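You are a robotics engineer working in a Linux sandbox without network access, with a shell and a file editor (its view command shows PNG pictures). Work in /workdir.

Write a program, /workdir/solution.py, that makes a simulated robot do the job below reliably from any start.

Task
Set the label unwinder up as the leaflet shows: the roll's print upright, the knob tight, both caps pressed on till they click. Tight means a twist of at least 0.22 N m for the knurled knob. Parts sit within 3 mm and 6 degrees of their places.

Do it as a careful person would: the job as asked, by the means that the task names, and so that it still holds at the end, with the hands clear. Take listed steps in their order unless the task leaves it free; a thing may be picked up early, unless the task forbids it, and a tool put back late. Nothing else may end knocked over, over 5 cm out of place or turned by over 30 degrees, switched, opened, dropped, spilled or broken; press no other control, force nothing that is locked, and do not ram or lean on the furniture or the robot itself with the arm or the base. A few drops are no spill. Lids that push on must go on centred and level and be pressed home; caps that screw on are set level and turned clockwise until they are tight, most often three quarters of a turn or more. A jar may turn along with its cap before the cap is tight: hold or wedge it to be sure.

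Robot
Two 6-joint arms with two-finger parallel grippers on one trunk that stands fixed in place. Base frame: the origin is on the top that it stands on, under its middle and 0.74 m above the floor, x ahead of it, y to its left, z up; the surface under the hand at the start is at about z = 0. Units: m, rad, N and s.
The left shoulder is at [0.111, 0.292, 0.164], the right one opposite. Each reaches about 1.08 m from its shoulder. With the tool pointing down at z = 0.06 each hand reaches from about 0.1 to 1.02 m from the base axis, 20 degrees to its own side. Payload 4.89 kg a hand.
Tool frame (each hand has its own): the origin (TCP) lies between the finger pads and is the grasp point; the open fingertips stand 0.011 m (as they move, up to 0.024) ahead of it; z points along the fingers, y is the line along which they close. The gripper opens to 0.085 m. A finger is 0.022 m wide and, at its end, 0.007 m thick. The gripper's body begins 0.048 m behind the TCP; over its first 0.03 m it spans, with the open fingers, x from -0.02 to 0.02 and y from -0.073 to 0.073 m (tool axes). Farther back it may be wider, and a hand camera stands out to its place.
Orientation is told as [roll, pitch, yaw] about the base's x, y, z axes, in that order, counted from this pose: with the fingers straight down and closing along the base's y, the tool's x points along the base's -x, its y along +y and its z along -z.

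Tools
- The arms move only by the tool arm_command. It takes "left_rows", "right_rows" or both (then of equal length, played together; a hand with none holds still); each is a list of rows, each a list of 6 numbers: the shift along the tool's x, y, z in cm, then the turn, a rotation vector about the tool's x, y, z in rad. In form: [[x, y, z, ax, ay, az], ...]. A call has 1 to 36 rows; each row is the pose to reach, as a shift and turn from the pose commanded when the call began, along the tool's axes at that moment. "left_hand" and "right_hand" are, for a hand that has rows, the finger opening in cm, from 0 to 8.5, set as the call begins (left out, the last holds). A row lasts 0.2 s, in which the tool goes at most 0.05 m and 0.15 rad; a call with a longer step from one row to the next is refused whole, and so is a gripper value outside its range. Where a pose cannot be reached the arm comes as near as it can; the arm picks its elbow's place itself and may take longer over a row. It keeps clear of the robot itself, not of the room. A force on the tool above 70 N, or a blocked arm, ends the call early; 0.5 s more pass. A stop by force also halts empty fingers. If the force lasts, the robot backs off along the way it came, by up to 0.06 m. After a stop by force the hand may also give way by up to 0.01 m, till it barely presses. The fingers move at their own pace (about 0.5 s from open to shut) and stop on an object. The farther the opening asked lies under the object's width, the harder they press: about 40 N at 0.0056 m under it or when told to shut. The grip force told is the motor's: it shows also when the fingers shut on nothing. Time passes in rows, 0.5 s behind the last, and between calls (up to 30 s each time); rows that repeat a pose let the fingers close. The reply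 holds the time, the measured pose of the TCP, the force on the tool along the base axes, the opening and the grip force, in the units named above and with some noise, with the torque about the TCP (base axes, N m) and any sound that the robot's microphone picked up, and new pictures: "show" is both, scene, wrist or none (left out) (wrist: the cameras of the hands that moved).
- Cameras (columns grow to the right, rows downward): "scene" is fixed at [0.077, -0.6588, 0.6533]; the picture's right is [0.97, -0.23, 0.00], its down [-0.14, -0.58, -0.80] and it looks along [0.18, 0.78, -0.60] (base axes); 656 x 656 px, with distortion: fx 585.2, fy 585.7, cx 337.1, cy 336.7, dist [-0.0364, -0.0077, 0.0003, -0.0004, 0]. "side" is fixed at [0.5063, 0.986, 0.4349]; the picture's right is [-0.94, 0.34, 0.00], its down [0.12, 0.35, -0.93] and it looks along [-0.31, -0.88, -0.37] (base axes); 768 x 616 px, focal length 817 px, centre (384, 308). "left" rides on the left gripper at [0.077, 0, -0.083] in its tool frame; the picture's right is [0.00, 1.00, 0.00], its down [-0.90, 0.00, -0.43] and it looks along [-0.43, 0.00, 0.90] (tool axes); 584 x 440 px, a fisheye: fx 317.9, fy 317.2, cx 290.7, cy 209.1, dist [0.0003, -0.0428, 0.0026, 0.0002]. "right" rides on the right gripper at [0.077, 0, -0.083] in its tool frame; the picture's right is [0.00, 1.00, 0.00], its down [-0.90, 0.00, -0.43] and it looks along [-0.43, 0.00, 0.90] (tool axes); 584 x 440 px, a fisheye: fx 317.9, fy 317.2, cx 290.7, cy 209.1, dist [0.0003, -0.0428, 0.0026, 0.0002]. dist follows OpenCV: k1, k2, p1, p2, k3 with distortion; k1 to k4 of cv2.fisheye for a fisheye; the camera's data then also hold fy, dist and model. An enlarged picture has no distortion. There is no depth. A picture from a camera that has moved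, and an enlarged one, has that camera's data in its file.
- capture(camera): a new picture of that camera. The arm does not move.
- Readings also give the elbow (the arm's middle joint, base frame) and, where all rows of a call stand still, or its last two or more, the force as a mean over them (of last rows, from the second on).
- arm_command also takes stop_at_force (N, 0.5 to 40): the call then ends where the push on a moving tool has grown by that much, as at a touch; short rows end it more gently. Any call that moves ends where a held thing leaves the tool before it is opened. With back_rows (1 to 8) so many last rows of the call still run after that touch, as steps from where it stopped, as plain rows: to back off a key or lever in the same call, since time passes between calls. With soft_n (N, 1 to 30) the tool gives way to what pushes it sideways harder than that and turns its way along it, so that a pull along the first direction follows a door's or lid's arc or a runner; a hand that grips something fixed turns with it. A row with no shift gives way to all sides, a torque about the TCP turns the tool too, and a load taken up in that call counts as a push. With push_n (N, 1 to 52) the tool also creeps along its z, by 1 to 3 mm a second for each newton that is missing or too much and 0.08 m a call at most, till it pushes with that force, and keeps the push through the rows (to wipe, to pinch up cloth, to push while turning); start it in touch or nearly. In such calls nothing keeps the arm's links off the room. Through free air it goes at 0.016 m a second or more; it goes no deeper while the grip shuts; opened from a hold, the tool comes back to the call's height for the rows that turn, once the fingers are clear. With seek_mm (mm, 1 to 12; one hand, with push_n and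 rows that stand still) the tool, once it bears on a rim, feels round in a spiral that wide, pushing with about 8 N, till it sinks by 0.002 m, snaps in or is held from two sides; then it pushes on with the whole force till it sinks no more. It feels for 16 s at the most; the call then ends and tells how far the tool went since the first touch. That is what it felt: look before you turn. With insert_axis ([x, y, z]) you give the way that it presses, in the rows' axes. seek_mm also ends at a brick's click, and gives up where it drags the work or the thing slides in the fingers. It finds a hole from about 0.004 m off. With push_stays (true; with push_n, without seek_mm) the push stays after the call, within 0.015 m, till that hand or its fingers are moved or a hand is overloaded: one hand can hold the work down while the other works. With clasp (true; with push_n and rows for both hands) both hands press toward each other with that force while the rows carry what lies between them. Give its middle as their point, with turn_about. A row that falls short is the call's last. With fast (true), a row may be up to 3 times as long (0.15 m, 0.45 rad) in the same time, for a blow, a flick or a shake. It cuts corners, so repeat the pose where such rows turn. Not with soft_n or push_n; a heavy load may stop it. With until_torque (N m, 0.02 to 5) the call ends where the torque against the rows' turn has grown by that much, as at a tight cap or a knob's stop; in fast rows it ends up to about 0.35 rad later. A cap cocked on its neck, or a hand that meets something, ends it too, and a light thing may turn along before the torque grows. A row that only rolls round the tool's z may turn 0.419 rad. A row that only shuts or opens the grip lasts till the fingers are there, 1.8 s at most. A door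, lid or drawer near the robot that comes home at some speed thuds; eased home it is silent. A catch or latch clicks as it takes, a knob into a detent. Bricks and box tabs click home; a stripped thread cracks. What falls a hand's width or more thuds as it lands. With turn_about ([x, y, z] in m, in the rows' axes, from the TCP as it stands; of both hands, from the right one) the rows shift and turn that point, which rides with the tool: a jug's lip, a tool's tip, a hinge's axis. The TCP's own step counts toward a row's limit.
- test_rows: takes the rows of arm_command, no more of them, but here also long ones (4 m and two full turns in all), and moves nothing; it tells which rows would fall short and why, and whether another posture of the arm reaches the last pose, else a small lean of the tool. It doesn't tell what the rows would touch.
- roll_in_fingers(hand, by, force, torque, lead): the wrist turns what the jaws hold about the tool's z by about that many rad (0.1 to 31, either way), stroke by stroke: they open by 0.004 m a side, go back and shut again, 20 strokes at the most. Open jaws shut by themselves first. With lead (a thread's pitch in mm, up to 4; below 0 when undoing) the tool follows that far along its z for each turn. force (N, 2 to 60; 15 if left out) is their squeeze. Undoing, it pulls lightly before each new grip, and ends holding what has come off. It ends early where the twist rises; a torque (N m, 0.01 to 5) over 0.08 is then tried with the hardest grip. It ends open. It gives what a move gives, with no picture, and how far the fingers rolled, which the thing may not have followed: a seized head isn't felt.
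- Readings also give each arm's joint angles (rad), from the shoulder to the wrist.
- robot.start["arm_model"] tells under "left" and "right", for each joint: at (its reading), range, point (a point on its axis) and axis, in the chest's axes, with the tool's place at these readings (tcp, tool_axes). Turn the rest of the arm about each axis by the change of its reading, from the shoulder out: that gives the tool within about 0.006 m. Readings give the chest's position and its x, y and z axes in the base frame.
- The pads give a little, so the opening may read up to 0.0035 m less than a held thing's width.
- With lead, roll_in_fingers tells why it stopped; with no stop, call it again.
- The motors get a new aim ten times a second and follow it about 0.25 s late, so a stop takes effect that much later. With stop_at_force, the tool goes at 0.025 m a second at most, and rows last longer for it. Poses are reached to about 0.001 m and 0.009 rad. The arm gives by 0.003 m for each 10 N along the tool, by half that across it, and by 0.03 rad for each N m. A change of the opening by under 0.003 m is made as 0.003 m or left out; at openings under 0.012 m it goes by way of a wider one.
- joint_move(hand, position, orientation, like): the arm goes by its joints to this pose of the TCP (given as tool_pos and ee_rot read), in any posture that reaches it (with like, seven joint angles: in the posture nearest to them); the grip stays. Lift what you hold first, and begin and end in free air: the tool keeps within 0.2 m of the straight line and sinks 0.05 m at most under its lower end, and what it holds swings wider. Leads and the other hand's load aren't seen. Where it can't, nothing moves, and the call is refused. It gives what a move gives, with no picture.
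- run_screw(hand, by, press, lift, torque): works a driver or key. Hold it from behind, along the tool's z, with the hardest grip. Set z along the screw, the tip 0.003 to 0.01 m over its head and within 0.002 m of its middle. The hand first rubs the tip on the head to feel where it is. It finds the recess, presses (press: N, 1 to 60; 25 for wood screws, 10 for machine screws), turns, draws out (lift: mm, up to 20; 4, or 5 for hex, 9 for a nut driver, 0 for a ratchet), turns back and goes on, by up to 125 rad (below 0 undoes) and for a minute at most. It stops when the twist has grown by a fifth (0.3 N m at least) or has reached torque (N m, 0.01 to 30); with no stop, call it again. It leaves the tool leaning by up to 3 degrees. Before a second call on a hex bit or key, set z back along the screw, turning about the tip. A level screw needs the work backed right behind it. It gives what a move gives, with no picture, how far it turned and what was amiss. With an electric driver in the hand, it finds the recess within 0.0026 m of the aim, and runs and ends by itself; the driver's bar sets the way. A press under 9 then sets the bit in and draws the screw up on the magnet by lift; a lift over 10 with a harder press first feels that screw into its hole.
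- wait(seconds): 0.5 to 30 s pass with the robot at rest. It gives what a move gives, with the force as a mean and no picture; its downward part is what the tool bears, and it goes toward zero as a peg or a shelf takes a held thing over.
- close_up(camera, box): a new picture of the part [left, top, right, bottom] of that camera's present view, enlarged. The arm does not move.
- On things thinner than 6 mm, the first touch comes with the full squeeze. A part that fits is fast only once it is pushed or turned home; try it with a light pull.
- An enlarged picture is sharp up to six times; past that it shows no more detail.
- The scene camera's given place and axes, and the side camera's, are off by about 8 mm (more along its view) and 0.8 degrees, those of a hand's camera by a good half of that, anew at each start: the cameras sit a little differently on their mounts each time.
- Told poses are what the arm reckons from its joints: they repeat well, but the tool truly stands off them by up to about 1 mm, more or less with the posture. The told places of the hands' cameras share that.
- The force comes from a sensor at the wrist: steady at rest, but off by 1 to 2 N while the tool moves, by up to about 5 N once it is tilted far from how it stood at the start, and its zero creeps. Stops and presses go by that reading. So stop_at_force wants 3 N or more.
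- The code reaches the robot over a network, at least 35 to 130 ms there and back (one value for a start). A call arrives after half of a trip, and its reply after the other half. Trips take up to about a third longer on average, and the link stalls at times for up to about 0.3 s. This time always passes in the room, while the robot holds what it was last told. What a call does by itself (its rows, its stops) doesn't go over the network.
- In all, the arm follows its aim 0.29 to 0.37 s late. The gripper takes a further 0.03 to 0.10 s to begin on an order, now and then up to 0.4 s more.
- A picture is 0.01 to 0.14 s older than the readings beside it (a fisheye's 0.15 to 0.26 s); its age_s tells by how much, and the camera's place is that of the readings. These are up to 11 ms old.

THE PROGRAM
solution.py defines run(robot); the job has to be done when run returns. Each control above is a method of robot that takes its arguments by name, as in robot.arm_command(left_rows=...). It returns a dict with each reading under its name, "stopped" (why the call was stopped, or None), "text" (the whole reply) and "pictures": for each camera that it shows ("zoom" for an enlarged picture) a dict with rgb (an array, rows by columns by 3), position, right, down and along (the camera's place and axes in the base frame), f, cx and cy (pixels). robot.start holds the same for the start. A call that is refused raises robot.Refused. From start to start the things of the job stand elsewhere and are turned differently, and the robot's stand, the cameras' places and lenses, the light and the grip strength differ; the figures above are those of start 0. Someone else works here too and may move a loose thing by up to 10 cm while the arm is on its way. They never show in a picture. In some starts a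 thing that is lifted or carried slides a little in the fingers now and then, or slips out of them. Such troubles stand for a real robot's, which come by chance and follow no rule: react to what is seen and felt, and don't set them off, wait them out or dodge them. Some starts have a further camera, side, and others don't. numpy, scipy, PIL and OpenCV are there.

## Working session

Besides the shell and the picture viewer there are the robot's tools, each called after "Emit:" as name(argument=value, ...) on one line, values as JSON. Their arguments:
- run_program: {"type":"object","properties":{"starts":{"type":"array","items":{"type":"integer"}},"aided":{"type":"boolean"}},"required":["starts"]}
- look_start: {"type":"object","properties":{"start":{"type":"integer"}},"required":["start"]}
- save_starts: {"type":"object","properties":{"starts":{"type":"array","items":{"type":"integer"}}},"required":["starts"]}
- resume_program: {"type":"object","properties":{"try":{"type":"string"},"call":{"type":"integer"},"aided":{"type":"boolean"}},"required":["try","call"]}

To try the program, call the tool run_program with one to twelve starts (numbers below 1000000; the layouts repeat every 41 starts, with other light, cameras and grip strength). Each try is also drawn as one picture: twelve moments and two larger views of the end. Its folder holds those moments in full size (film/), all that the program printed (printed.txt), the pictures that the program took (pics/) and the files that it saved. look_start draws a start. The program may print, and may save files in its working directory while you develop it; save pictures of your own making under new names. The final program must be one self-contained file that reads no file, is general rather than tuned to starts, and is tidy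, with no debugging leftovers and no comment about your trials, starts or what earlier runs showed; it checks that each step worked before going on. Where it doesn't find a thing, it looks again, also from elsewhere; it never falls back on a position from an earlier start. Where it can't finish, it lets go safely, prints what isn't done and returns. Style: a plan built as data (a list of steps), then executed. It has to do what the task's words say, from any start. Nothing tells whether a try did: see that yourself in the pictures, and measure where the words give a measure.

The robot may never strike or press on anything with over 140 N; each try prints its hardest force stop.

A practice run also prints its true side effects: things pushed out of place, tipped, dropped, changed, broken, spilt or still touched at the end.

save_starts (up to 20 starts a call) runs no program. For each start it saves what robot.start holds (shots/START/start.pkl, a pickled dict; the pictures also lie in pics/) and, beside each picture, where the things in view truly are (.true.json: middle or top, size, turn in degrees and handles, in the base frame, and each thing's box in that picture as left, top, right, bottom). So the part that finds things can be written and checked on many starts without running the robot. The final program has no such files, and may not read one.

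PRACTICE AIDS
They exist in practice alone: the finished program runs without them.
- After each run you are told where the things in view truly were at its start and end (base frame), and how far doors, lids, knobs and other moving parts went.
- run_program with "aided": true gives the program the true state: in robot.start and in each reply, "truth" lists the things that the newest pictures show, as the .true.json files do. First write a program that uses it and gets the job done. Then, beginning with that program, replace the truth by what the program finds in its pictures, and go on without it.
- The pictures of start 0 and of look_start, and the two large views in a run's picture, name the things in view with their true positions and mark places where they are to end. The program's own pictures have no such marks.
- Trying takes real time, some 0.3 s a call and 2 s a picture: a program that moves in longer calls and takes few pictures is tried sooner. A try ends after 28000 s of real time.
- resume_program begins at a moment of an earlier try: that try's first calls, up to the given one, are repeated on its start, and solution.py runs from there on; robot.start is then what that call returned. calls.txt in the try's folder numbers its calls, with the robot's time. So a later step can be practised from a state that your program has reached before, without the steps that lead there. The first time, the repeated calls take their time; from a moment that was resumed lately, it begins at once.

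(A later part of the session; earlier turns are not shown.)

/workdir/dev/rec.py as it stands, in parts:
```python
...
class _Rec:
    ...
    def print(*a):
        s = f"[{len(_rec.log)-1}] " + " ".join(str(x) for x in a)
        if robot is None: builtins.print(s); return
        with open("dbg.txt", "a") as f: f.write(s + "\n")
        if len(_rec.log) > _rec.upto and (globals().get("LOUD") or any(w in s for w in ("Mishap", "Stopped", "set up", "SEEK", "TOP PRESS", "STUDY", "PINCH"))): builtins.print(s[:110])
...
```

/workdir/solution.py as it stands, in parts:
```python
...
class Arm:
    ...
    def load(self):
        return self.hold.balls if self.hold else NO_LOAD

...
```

```bash
cd /workdir; grep -n "def screw_on" -A75 solution.py
```

```text
1823:def screw_on(fitter, arm, step):
1824-    """Sets the knob on its thread, turns it till it is tight, and tries it with a last twist."""
1825-    if arm.hold:
1826-        lower(fitter, arm, step.mouth - 0.003, 0.0018, 5)
1827-    else:
1828-        take_on_seat(fitter, arm, step)
1829-    to_go = run_down(arm, step)
1830-    arm.grip(step.part.kind.width - SQUEEZE)
1831-    before = arm.pose
1832-    twisted = arm.command([before - [0, 0, 0, 0.02 * row, 0] for row in range(1, 11)], until_torque=0.9 * KNOB_TORQUE)
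1833-    tight = "torque" in (twisted["stopped"] or "")
1834-    if tight and to_go > 0.004:
1835-        arm.rig.call("roll_in_fingers", hand=arm.name, by=-28, force=20, lead=-THREAD_PITCH)
1836-        raise Trouble(f"the {step.part.name} sat askew on its thread")
1837-    fitter.let_go(arm)
1838-    if not tight:
1839-        raise Trouble(f"the {step.part.name} does not come tight")
1840-
1841-
1842-# ---------------------------------------------------------------- the job
1843-
1844-PLAN = [
1845-    # part, its kind, its seat, its foot's height at the seat's mouth and at home, how it goes on, most lean
1846-    ("hub flange", HUB, SPINDLE, SPINDLE_TOP, COLLAR_TOP, slide_on, 0.35),
1847-    ("label roll", ROLL, SPINDLE, SPINDLE_TOP, 0.019, slide_on, 0.35),
1848-    ("cover flange", COVER, SPINDLE, SPINDLE_TOP, 0.066, slide_on, 0.35),
1849-    ("knob", KNOB, SPINDLE, SPINDLE_TOP, 0.084, screw_on, 0.04),
1850-    ("white roller", WHITE_ROLLER, WHITE_PIN, PIN_TOP, COLLAR_TOP, slide_on, 0.35),
1851-    ("blue roller", BLUE_ROLLER, BLUE_PIN, PIN_TOP, COLLAR_TOP, slide_on, 0.35),
1852-    ("white roller's cap", CAP, WHITE_PIN, PIN_TOP, 0.0665, press_on, 0.2),
1853-    ("blue roller's cap", CAP, BLUE_PIN, PIN_TOP, 0.0665, press_on, 0.2),
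1854-    ("peel plate", PEEL_PLATE, SLOT, SLOT_TOP, PLATE_TOP, slide_on, 0.95),
1855-]
1856-ATTEMPTS = 8
1857-
1858-
1859-def carry_out(fitter, step):
1860-    """Does one step, and goes about it afresh after a mishap."""
1861-    fitter.rig.sounds.clear()
1862-    for attempt in range(ATTEMPTS):
1863-        try:
1864-            arm = fitter.recover(step) if attempt else None
1865-            if arm is None:
1866-                arm = fitter.fetch(step)
1867-                fitter.present(arm, step)
1868-            step.fasten(fitter, arm, step)
1869-            fitter.confirm(arm, step)
1870-            return
1871-        except Trouble as trouble:
1872-            print(f"Mishap: {trouble}.")
1873-    raise Trouble(f"the {step.part.name} could not be fitted")
1874-
1875-
1876-def give_up(fitter, step):
1877-    """Leaves a part that is still held on the table."""
1878-    with contextlib.suppress(Trouble):
1879-        arm = fitter.withdraw()
1880-        if arm:
1881-            fitter.set_down(arm, step, np.inf)
1882-
1883-
1884-def run(robot):
1885-    rig = Rig(robot)
1886-    steps = [Step(Part(name, kind), *rest) for name, kind, *rest in PLAN]
1887-    scene = Scene(rig, [step.part for step in steps])
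1888-    fitter = Fitter(scene)
1889-    try:
1890-        scene.survey()
1891-        while steps:
1892-            carry_out(fitter, steps[0])
1893-            steps.pop(0)
1894-        print("The label unwinder is set up.")
1895-    except Exception as trouble:        # whatever went wrong, the hands still have to come clear
1896-        print(f"Stopped: {trouble}. Not done: {', '.join(step.part.name for step in steps)}.")
1897-        give_up(fitter, steps[0])
1898-    for arm in rig.arms:
```

```bash
cd /workdir; python3 - <<'E'
from PIL import Image, ImageDraw
d='/workdir/runs/059_start712/pics/'
names=['241_zoom','246_zoom','253_zoom','261_zoom','266_zoom','303_zoom','322_zoom','323_zoom','326_zoom','334_zoom','476_zoom','482_zoom']
s=Image.new('RGB',(4*400,3*400))
for i,n in enumerate(names):
    im=Image.open(d+n+'.png').convert('RGB').resize((400,400))
    ImageDraw.Draw(im).text((5,5),n,fill='yellow')
    s.paste(im,((i%4)*400,(i//4)*400))
s.save('dev/o.png')
E
sed -n 1795,1822p solution.py
```

```text
        lower(fitter, arm, step.home, 0.005, 14)
        fitter.let_go(arm)
    if clicked(arm):
        return
    top = step.place(arm)[:3] + step.part.kind.height * UP
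    pose = backed_off(np.r_[top, arm.pose[3:]], fingertip(0))
    arm.grip(0)
    arm.move(shifted(pose, 0.02 * UP))
    arm.probe(shifted(pose, -0.015 * UP), 32)
    arm.move(shifted(pose, 0.05 * UP))
    arm.grip(step.part.kind.width + step.part.kind.slack)
    if not clicked(arm):
        raise Trouble(f"the {step.part.name} does not click")


def run_down(arm, step):
    """Rolls the knob down its thread till it binds; gives how far short of home its turns have left it."""
    to_go = short_of(arm, step.home)
    home = np.r_[step.place(arm)[:2], arm.pose[2] - to_go]      # on the spindle's axis
    for _ in range(6):
        reply = arm.rig.call("roll_in_fingers", hand=arm.name, by=28, force=20, torque=KNOB_TORQUE, lead=THREAD_PITCH)
        to_go = max(to_go - reply["fingers rolled"] / (2 * np.pi) * THREAD_PITCH / 1000, 0)
        arm.move(np.r_[home + to_go * UP, arm.pose[3], 0])
        if reply["stopped"]:
            break
    return to_go
```

View /workdir/dev/o.png

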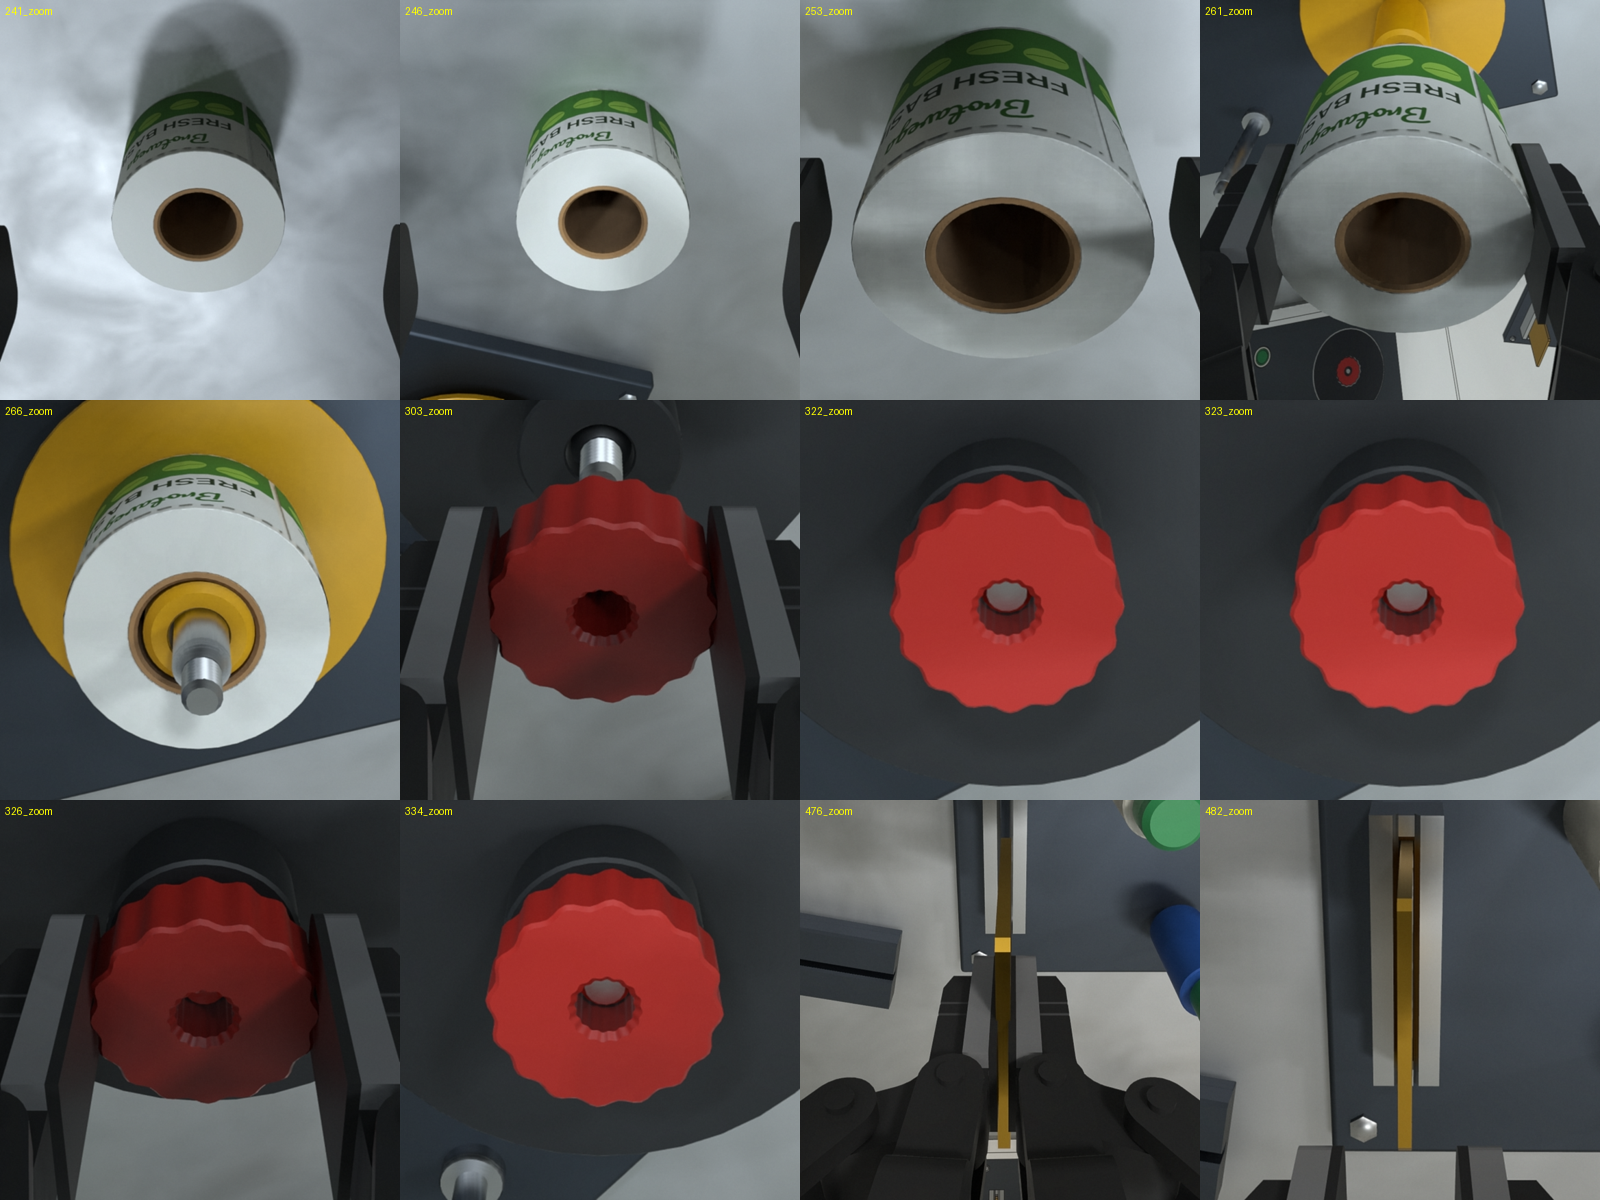

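```bash
cd /workdir; python3 - <<'E'
from PIL import Image, ImageDraw
import glob, json, numpy as np
ends={712:(.285,.37),713:(.335,.12),714:(.335,.12),715:(.285,.12),716:(.285,.07),717:(.335,.12),718:(.335,.07),719:(.285,.07),720:(.285,.07),721:(.285,.07),722:(.285,.07),723:(.335,.22)}
s=Image.new('RGB',(4*400,3*400))
for i,(n,xy) in enumerate(ends.items()):
    d=f'runs/059_start{n}/'
    c=json.load(open(d+'pics/000_scene.json'))
    f=sorted(glob.glob(d+'film/*.png'))[-1]
    im=Image.open(f).convert('RGB')
    p=np.array([xy[0],xy[1]-.07,.04])-np.array(c['position'])
    z=p@np.array(c['along']); k=im.size[0]/Image.open(d+'pics/000_scene.png').size[0]
    u=(c['cx']+c['f']*(p@np.array(c['right']))/z)*k; v=(c['cy']+c['f']*(p@np.array(c['down']))/z)*k
    r=c['f']*0.14/z*k
    cr=im.crop((int(u-r),int(v-r),int(u+r),int(v+r))).resize((400,400),Image.LANCZOS)
    ImageDraw.Draw(cr).text((5,5),str(n),fill='yellow')
    s.paste(cr,((i%4)*400,(i//4)*400))
s.save('dev/o.png')
E
md5sum solution.py runs/059_start7*/solution.py | awk '{print $1}' | sort | uniq -c
```

```text
     13 898bd52edb447ccc0cafeaf20714839c
```

View /workdir/dev/o.png

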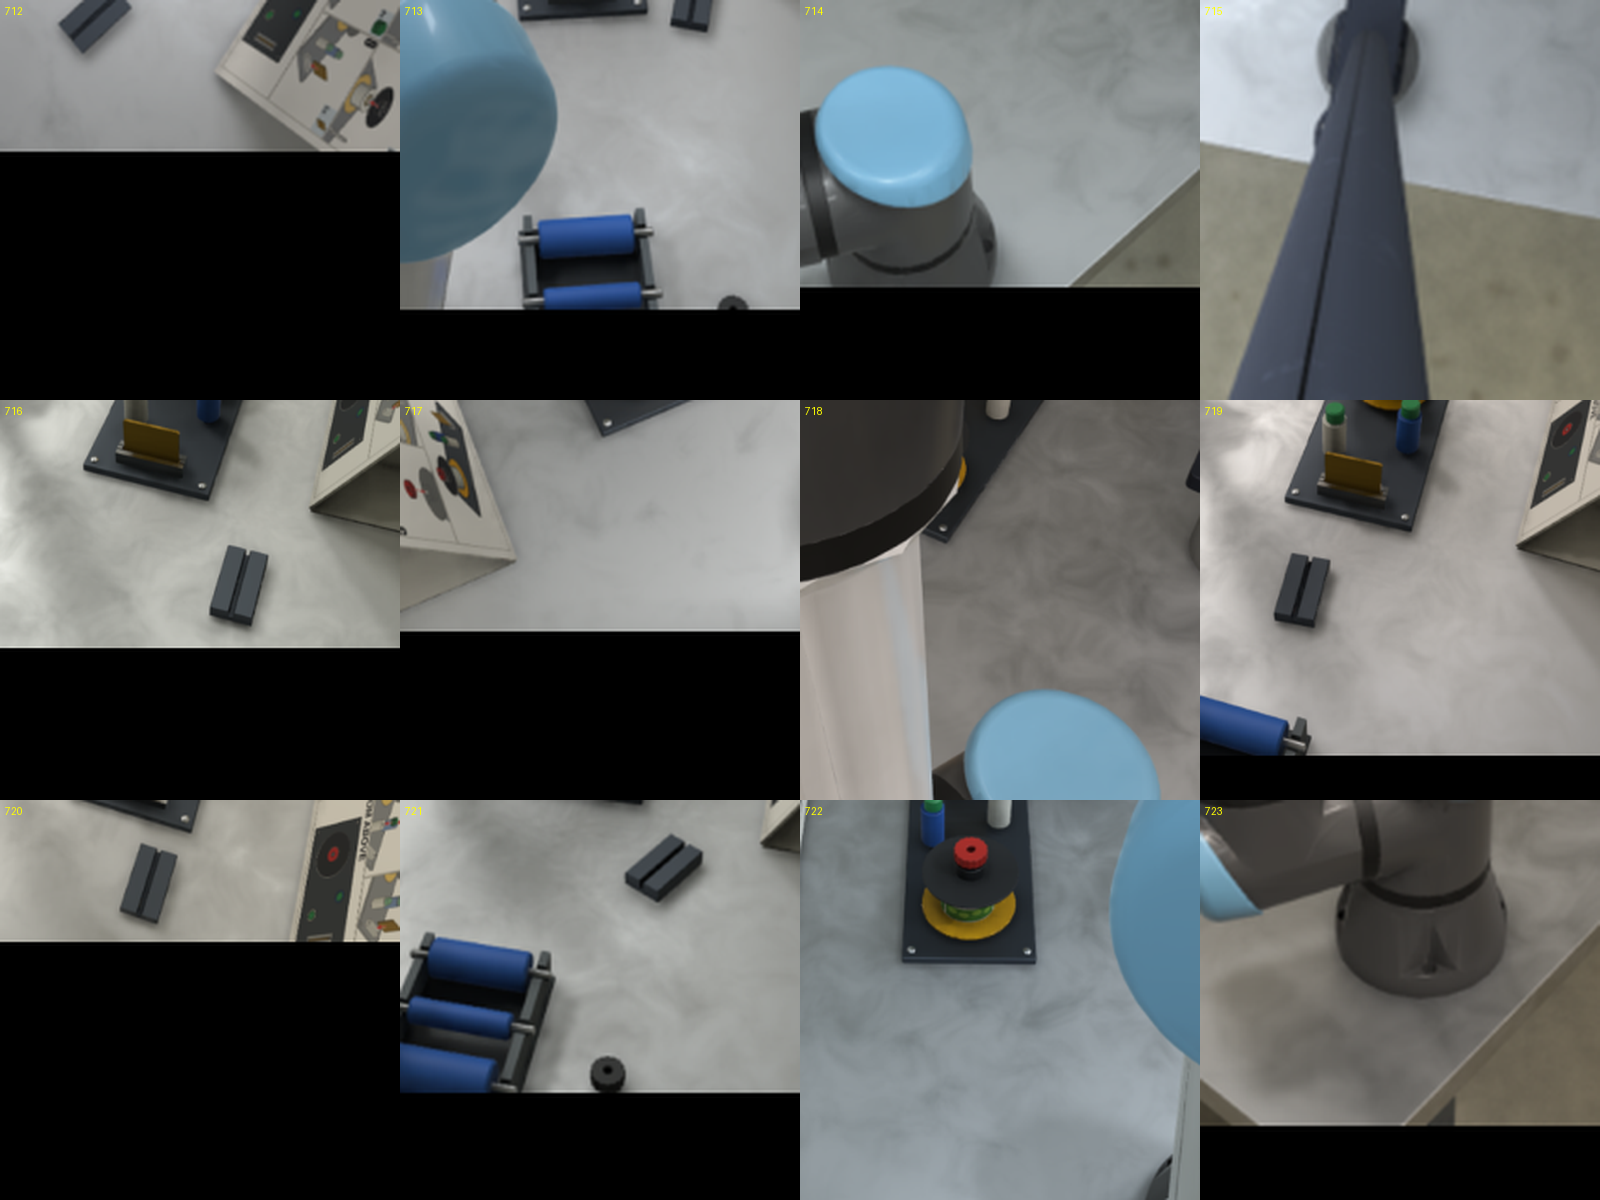

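```bash
cd /workdir; python3 - <<'E'
from PIL import Image, ImageDraw
import glob, numpy as np, cv2
s=Image.new('RGB',(4*400,3*400))
for i,n in enumerate(range(712,724)):
    best=None
    for f in sorted(glob.glob(f'runs/059_start{n}/pics/*_zoom.png')):
        im=Image.open(f).convert('RGB').resize((200,200))
        h=cv2.cvtColor(np.array(im),cv2.COLOR_RGB2HSV).astype(int)
        orange=((h[...,0]>12)&(h[...,0]<30)&(h[...,1]>150)&(h[...,2]>50))
        green=((h[...,0]>35)&(h[...,0]<75)&(h[...,1]>100)&(h[...,2]>25))
        mid=orange[95:125,85:115].mean()
        if orange.mean()>0.15 and green.mean()>0.004 and mid>0.1 and orange[110:130,50:65].mean()<0.2: best=f
    if best is None: print(n,'none'); continue
    cr=Image.open(best).convert('RGB').resize((400,400)).rotate(180)
    ImageDraw.Draw(cr).text((5,5),f'{n} {best[-12:]}',fill='cyan')
    s.paste(cr,((i%4)*400,(i//4)*400))
s.save('dev/o.png')
E
```

```text
(no output)
```

View /workdir/dev/o.png

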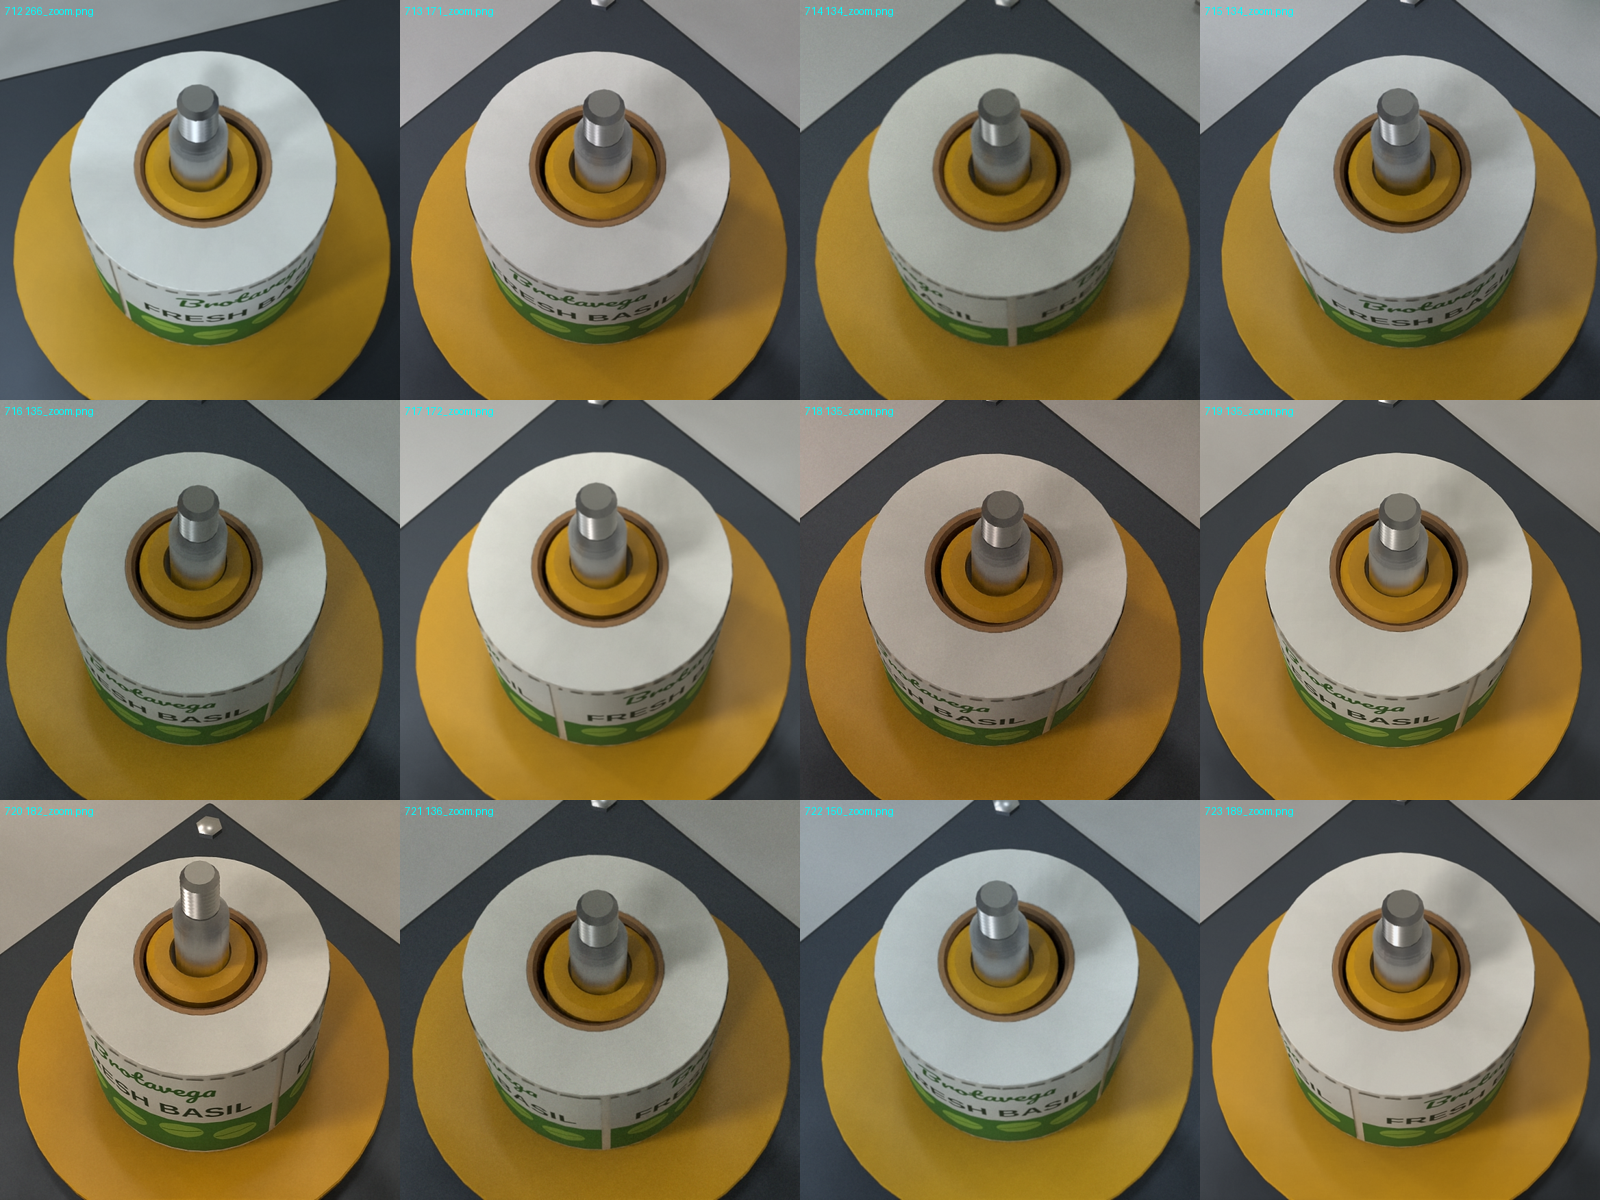

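```bash
cd /workdir; md5sum solution.py dev/final_v11.py; grep -n "print(\|open(\|truth\|DBG\|pickle\|^import\|^from" solution.py; grep -n -i "trial\|start [0-9]\|earlier run" solution.py; grep -c "left the tool" runs/059_start7*/printed.txt | grep -v ':0'
```

```text
898bd52edb447ccc0cafeaf20714839c  solution.py
898bd52edb447ccc0cafeaf20714839c  dev/final_v11.py
8:import contextlib
9:import itertools
10:from dataclasses import dataclass, field, replace
12:import cv2
13:import numpy as np
14:from scipy.ndimage import gaussian_filter1d, maximum_filter
15:from scipy.spatial.transform import Rotation
1872:            print(f"Mishap: {trouble}.")
1894:        print("The label unwinder is set up.")
1896:        print(f"Stopped: {trouble}. Not done: {', '.join(step.part.name for step in steps)}.")
954:        for trial in range(250):
955:            spread = min(trial / 40, 1.5) * np.array([0.12, 0.12, 0.12, 0.6, 0.1])
956:            shares = [[], [0.5], [0.0, 1.0], [0.3, 0.7]][1 + trial % 3 if trial else 0]
runs/059_start712/printed.txt:3
runs/059_start719/printed.txt:4
runs/059_start723/printed.txt:1
```

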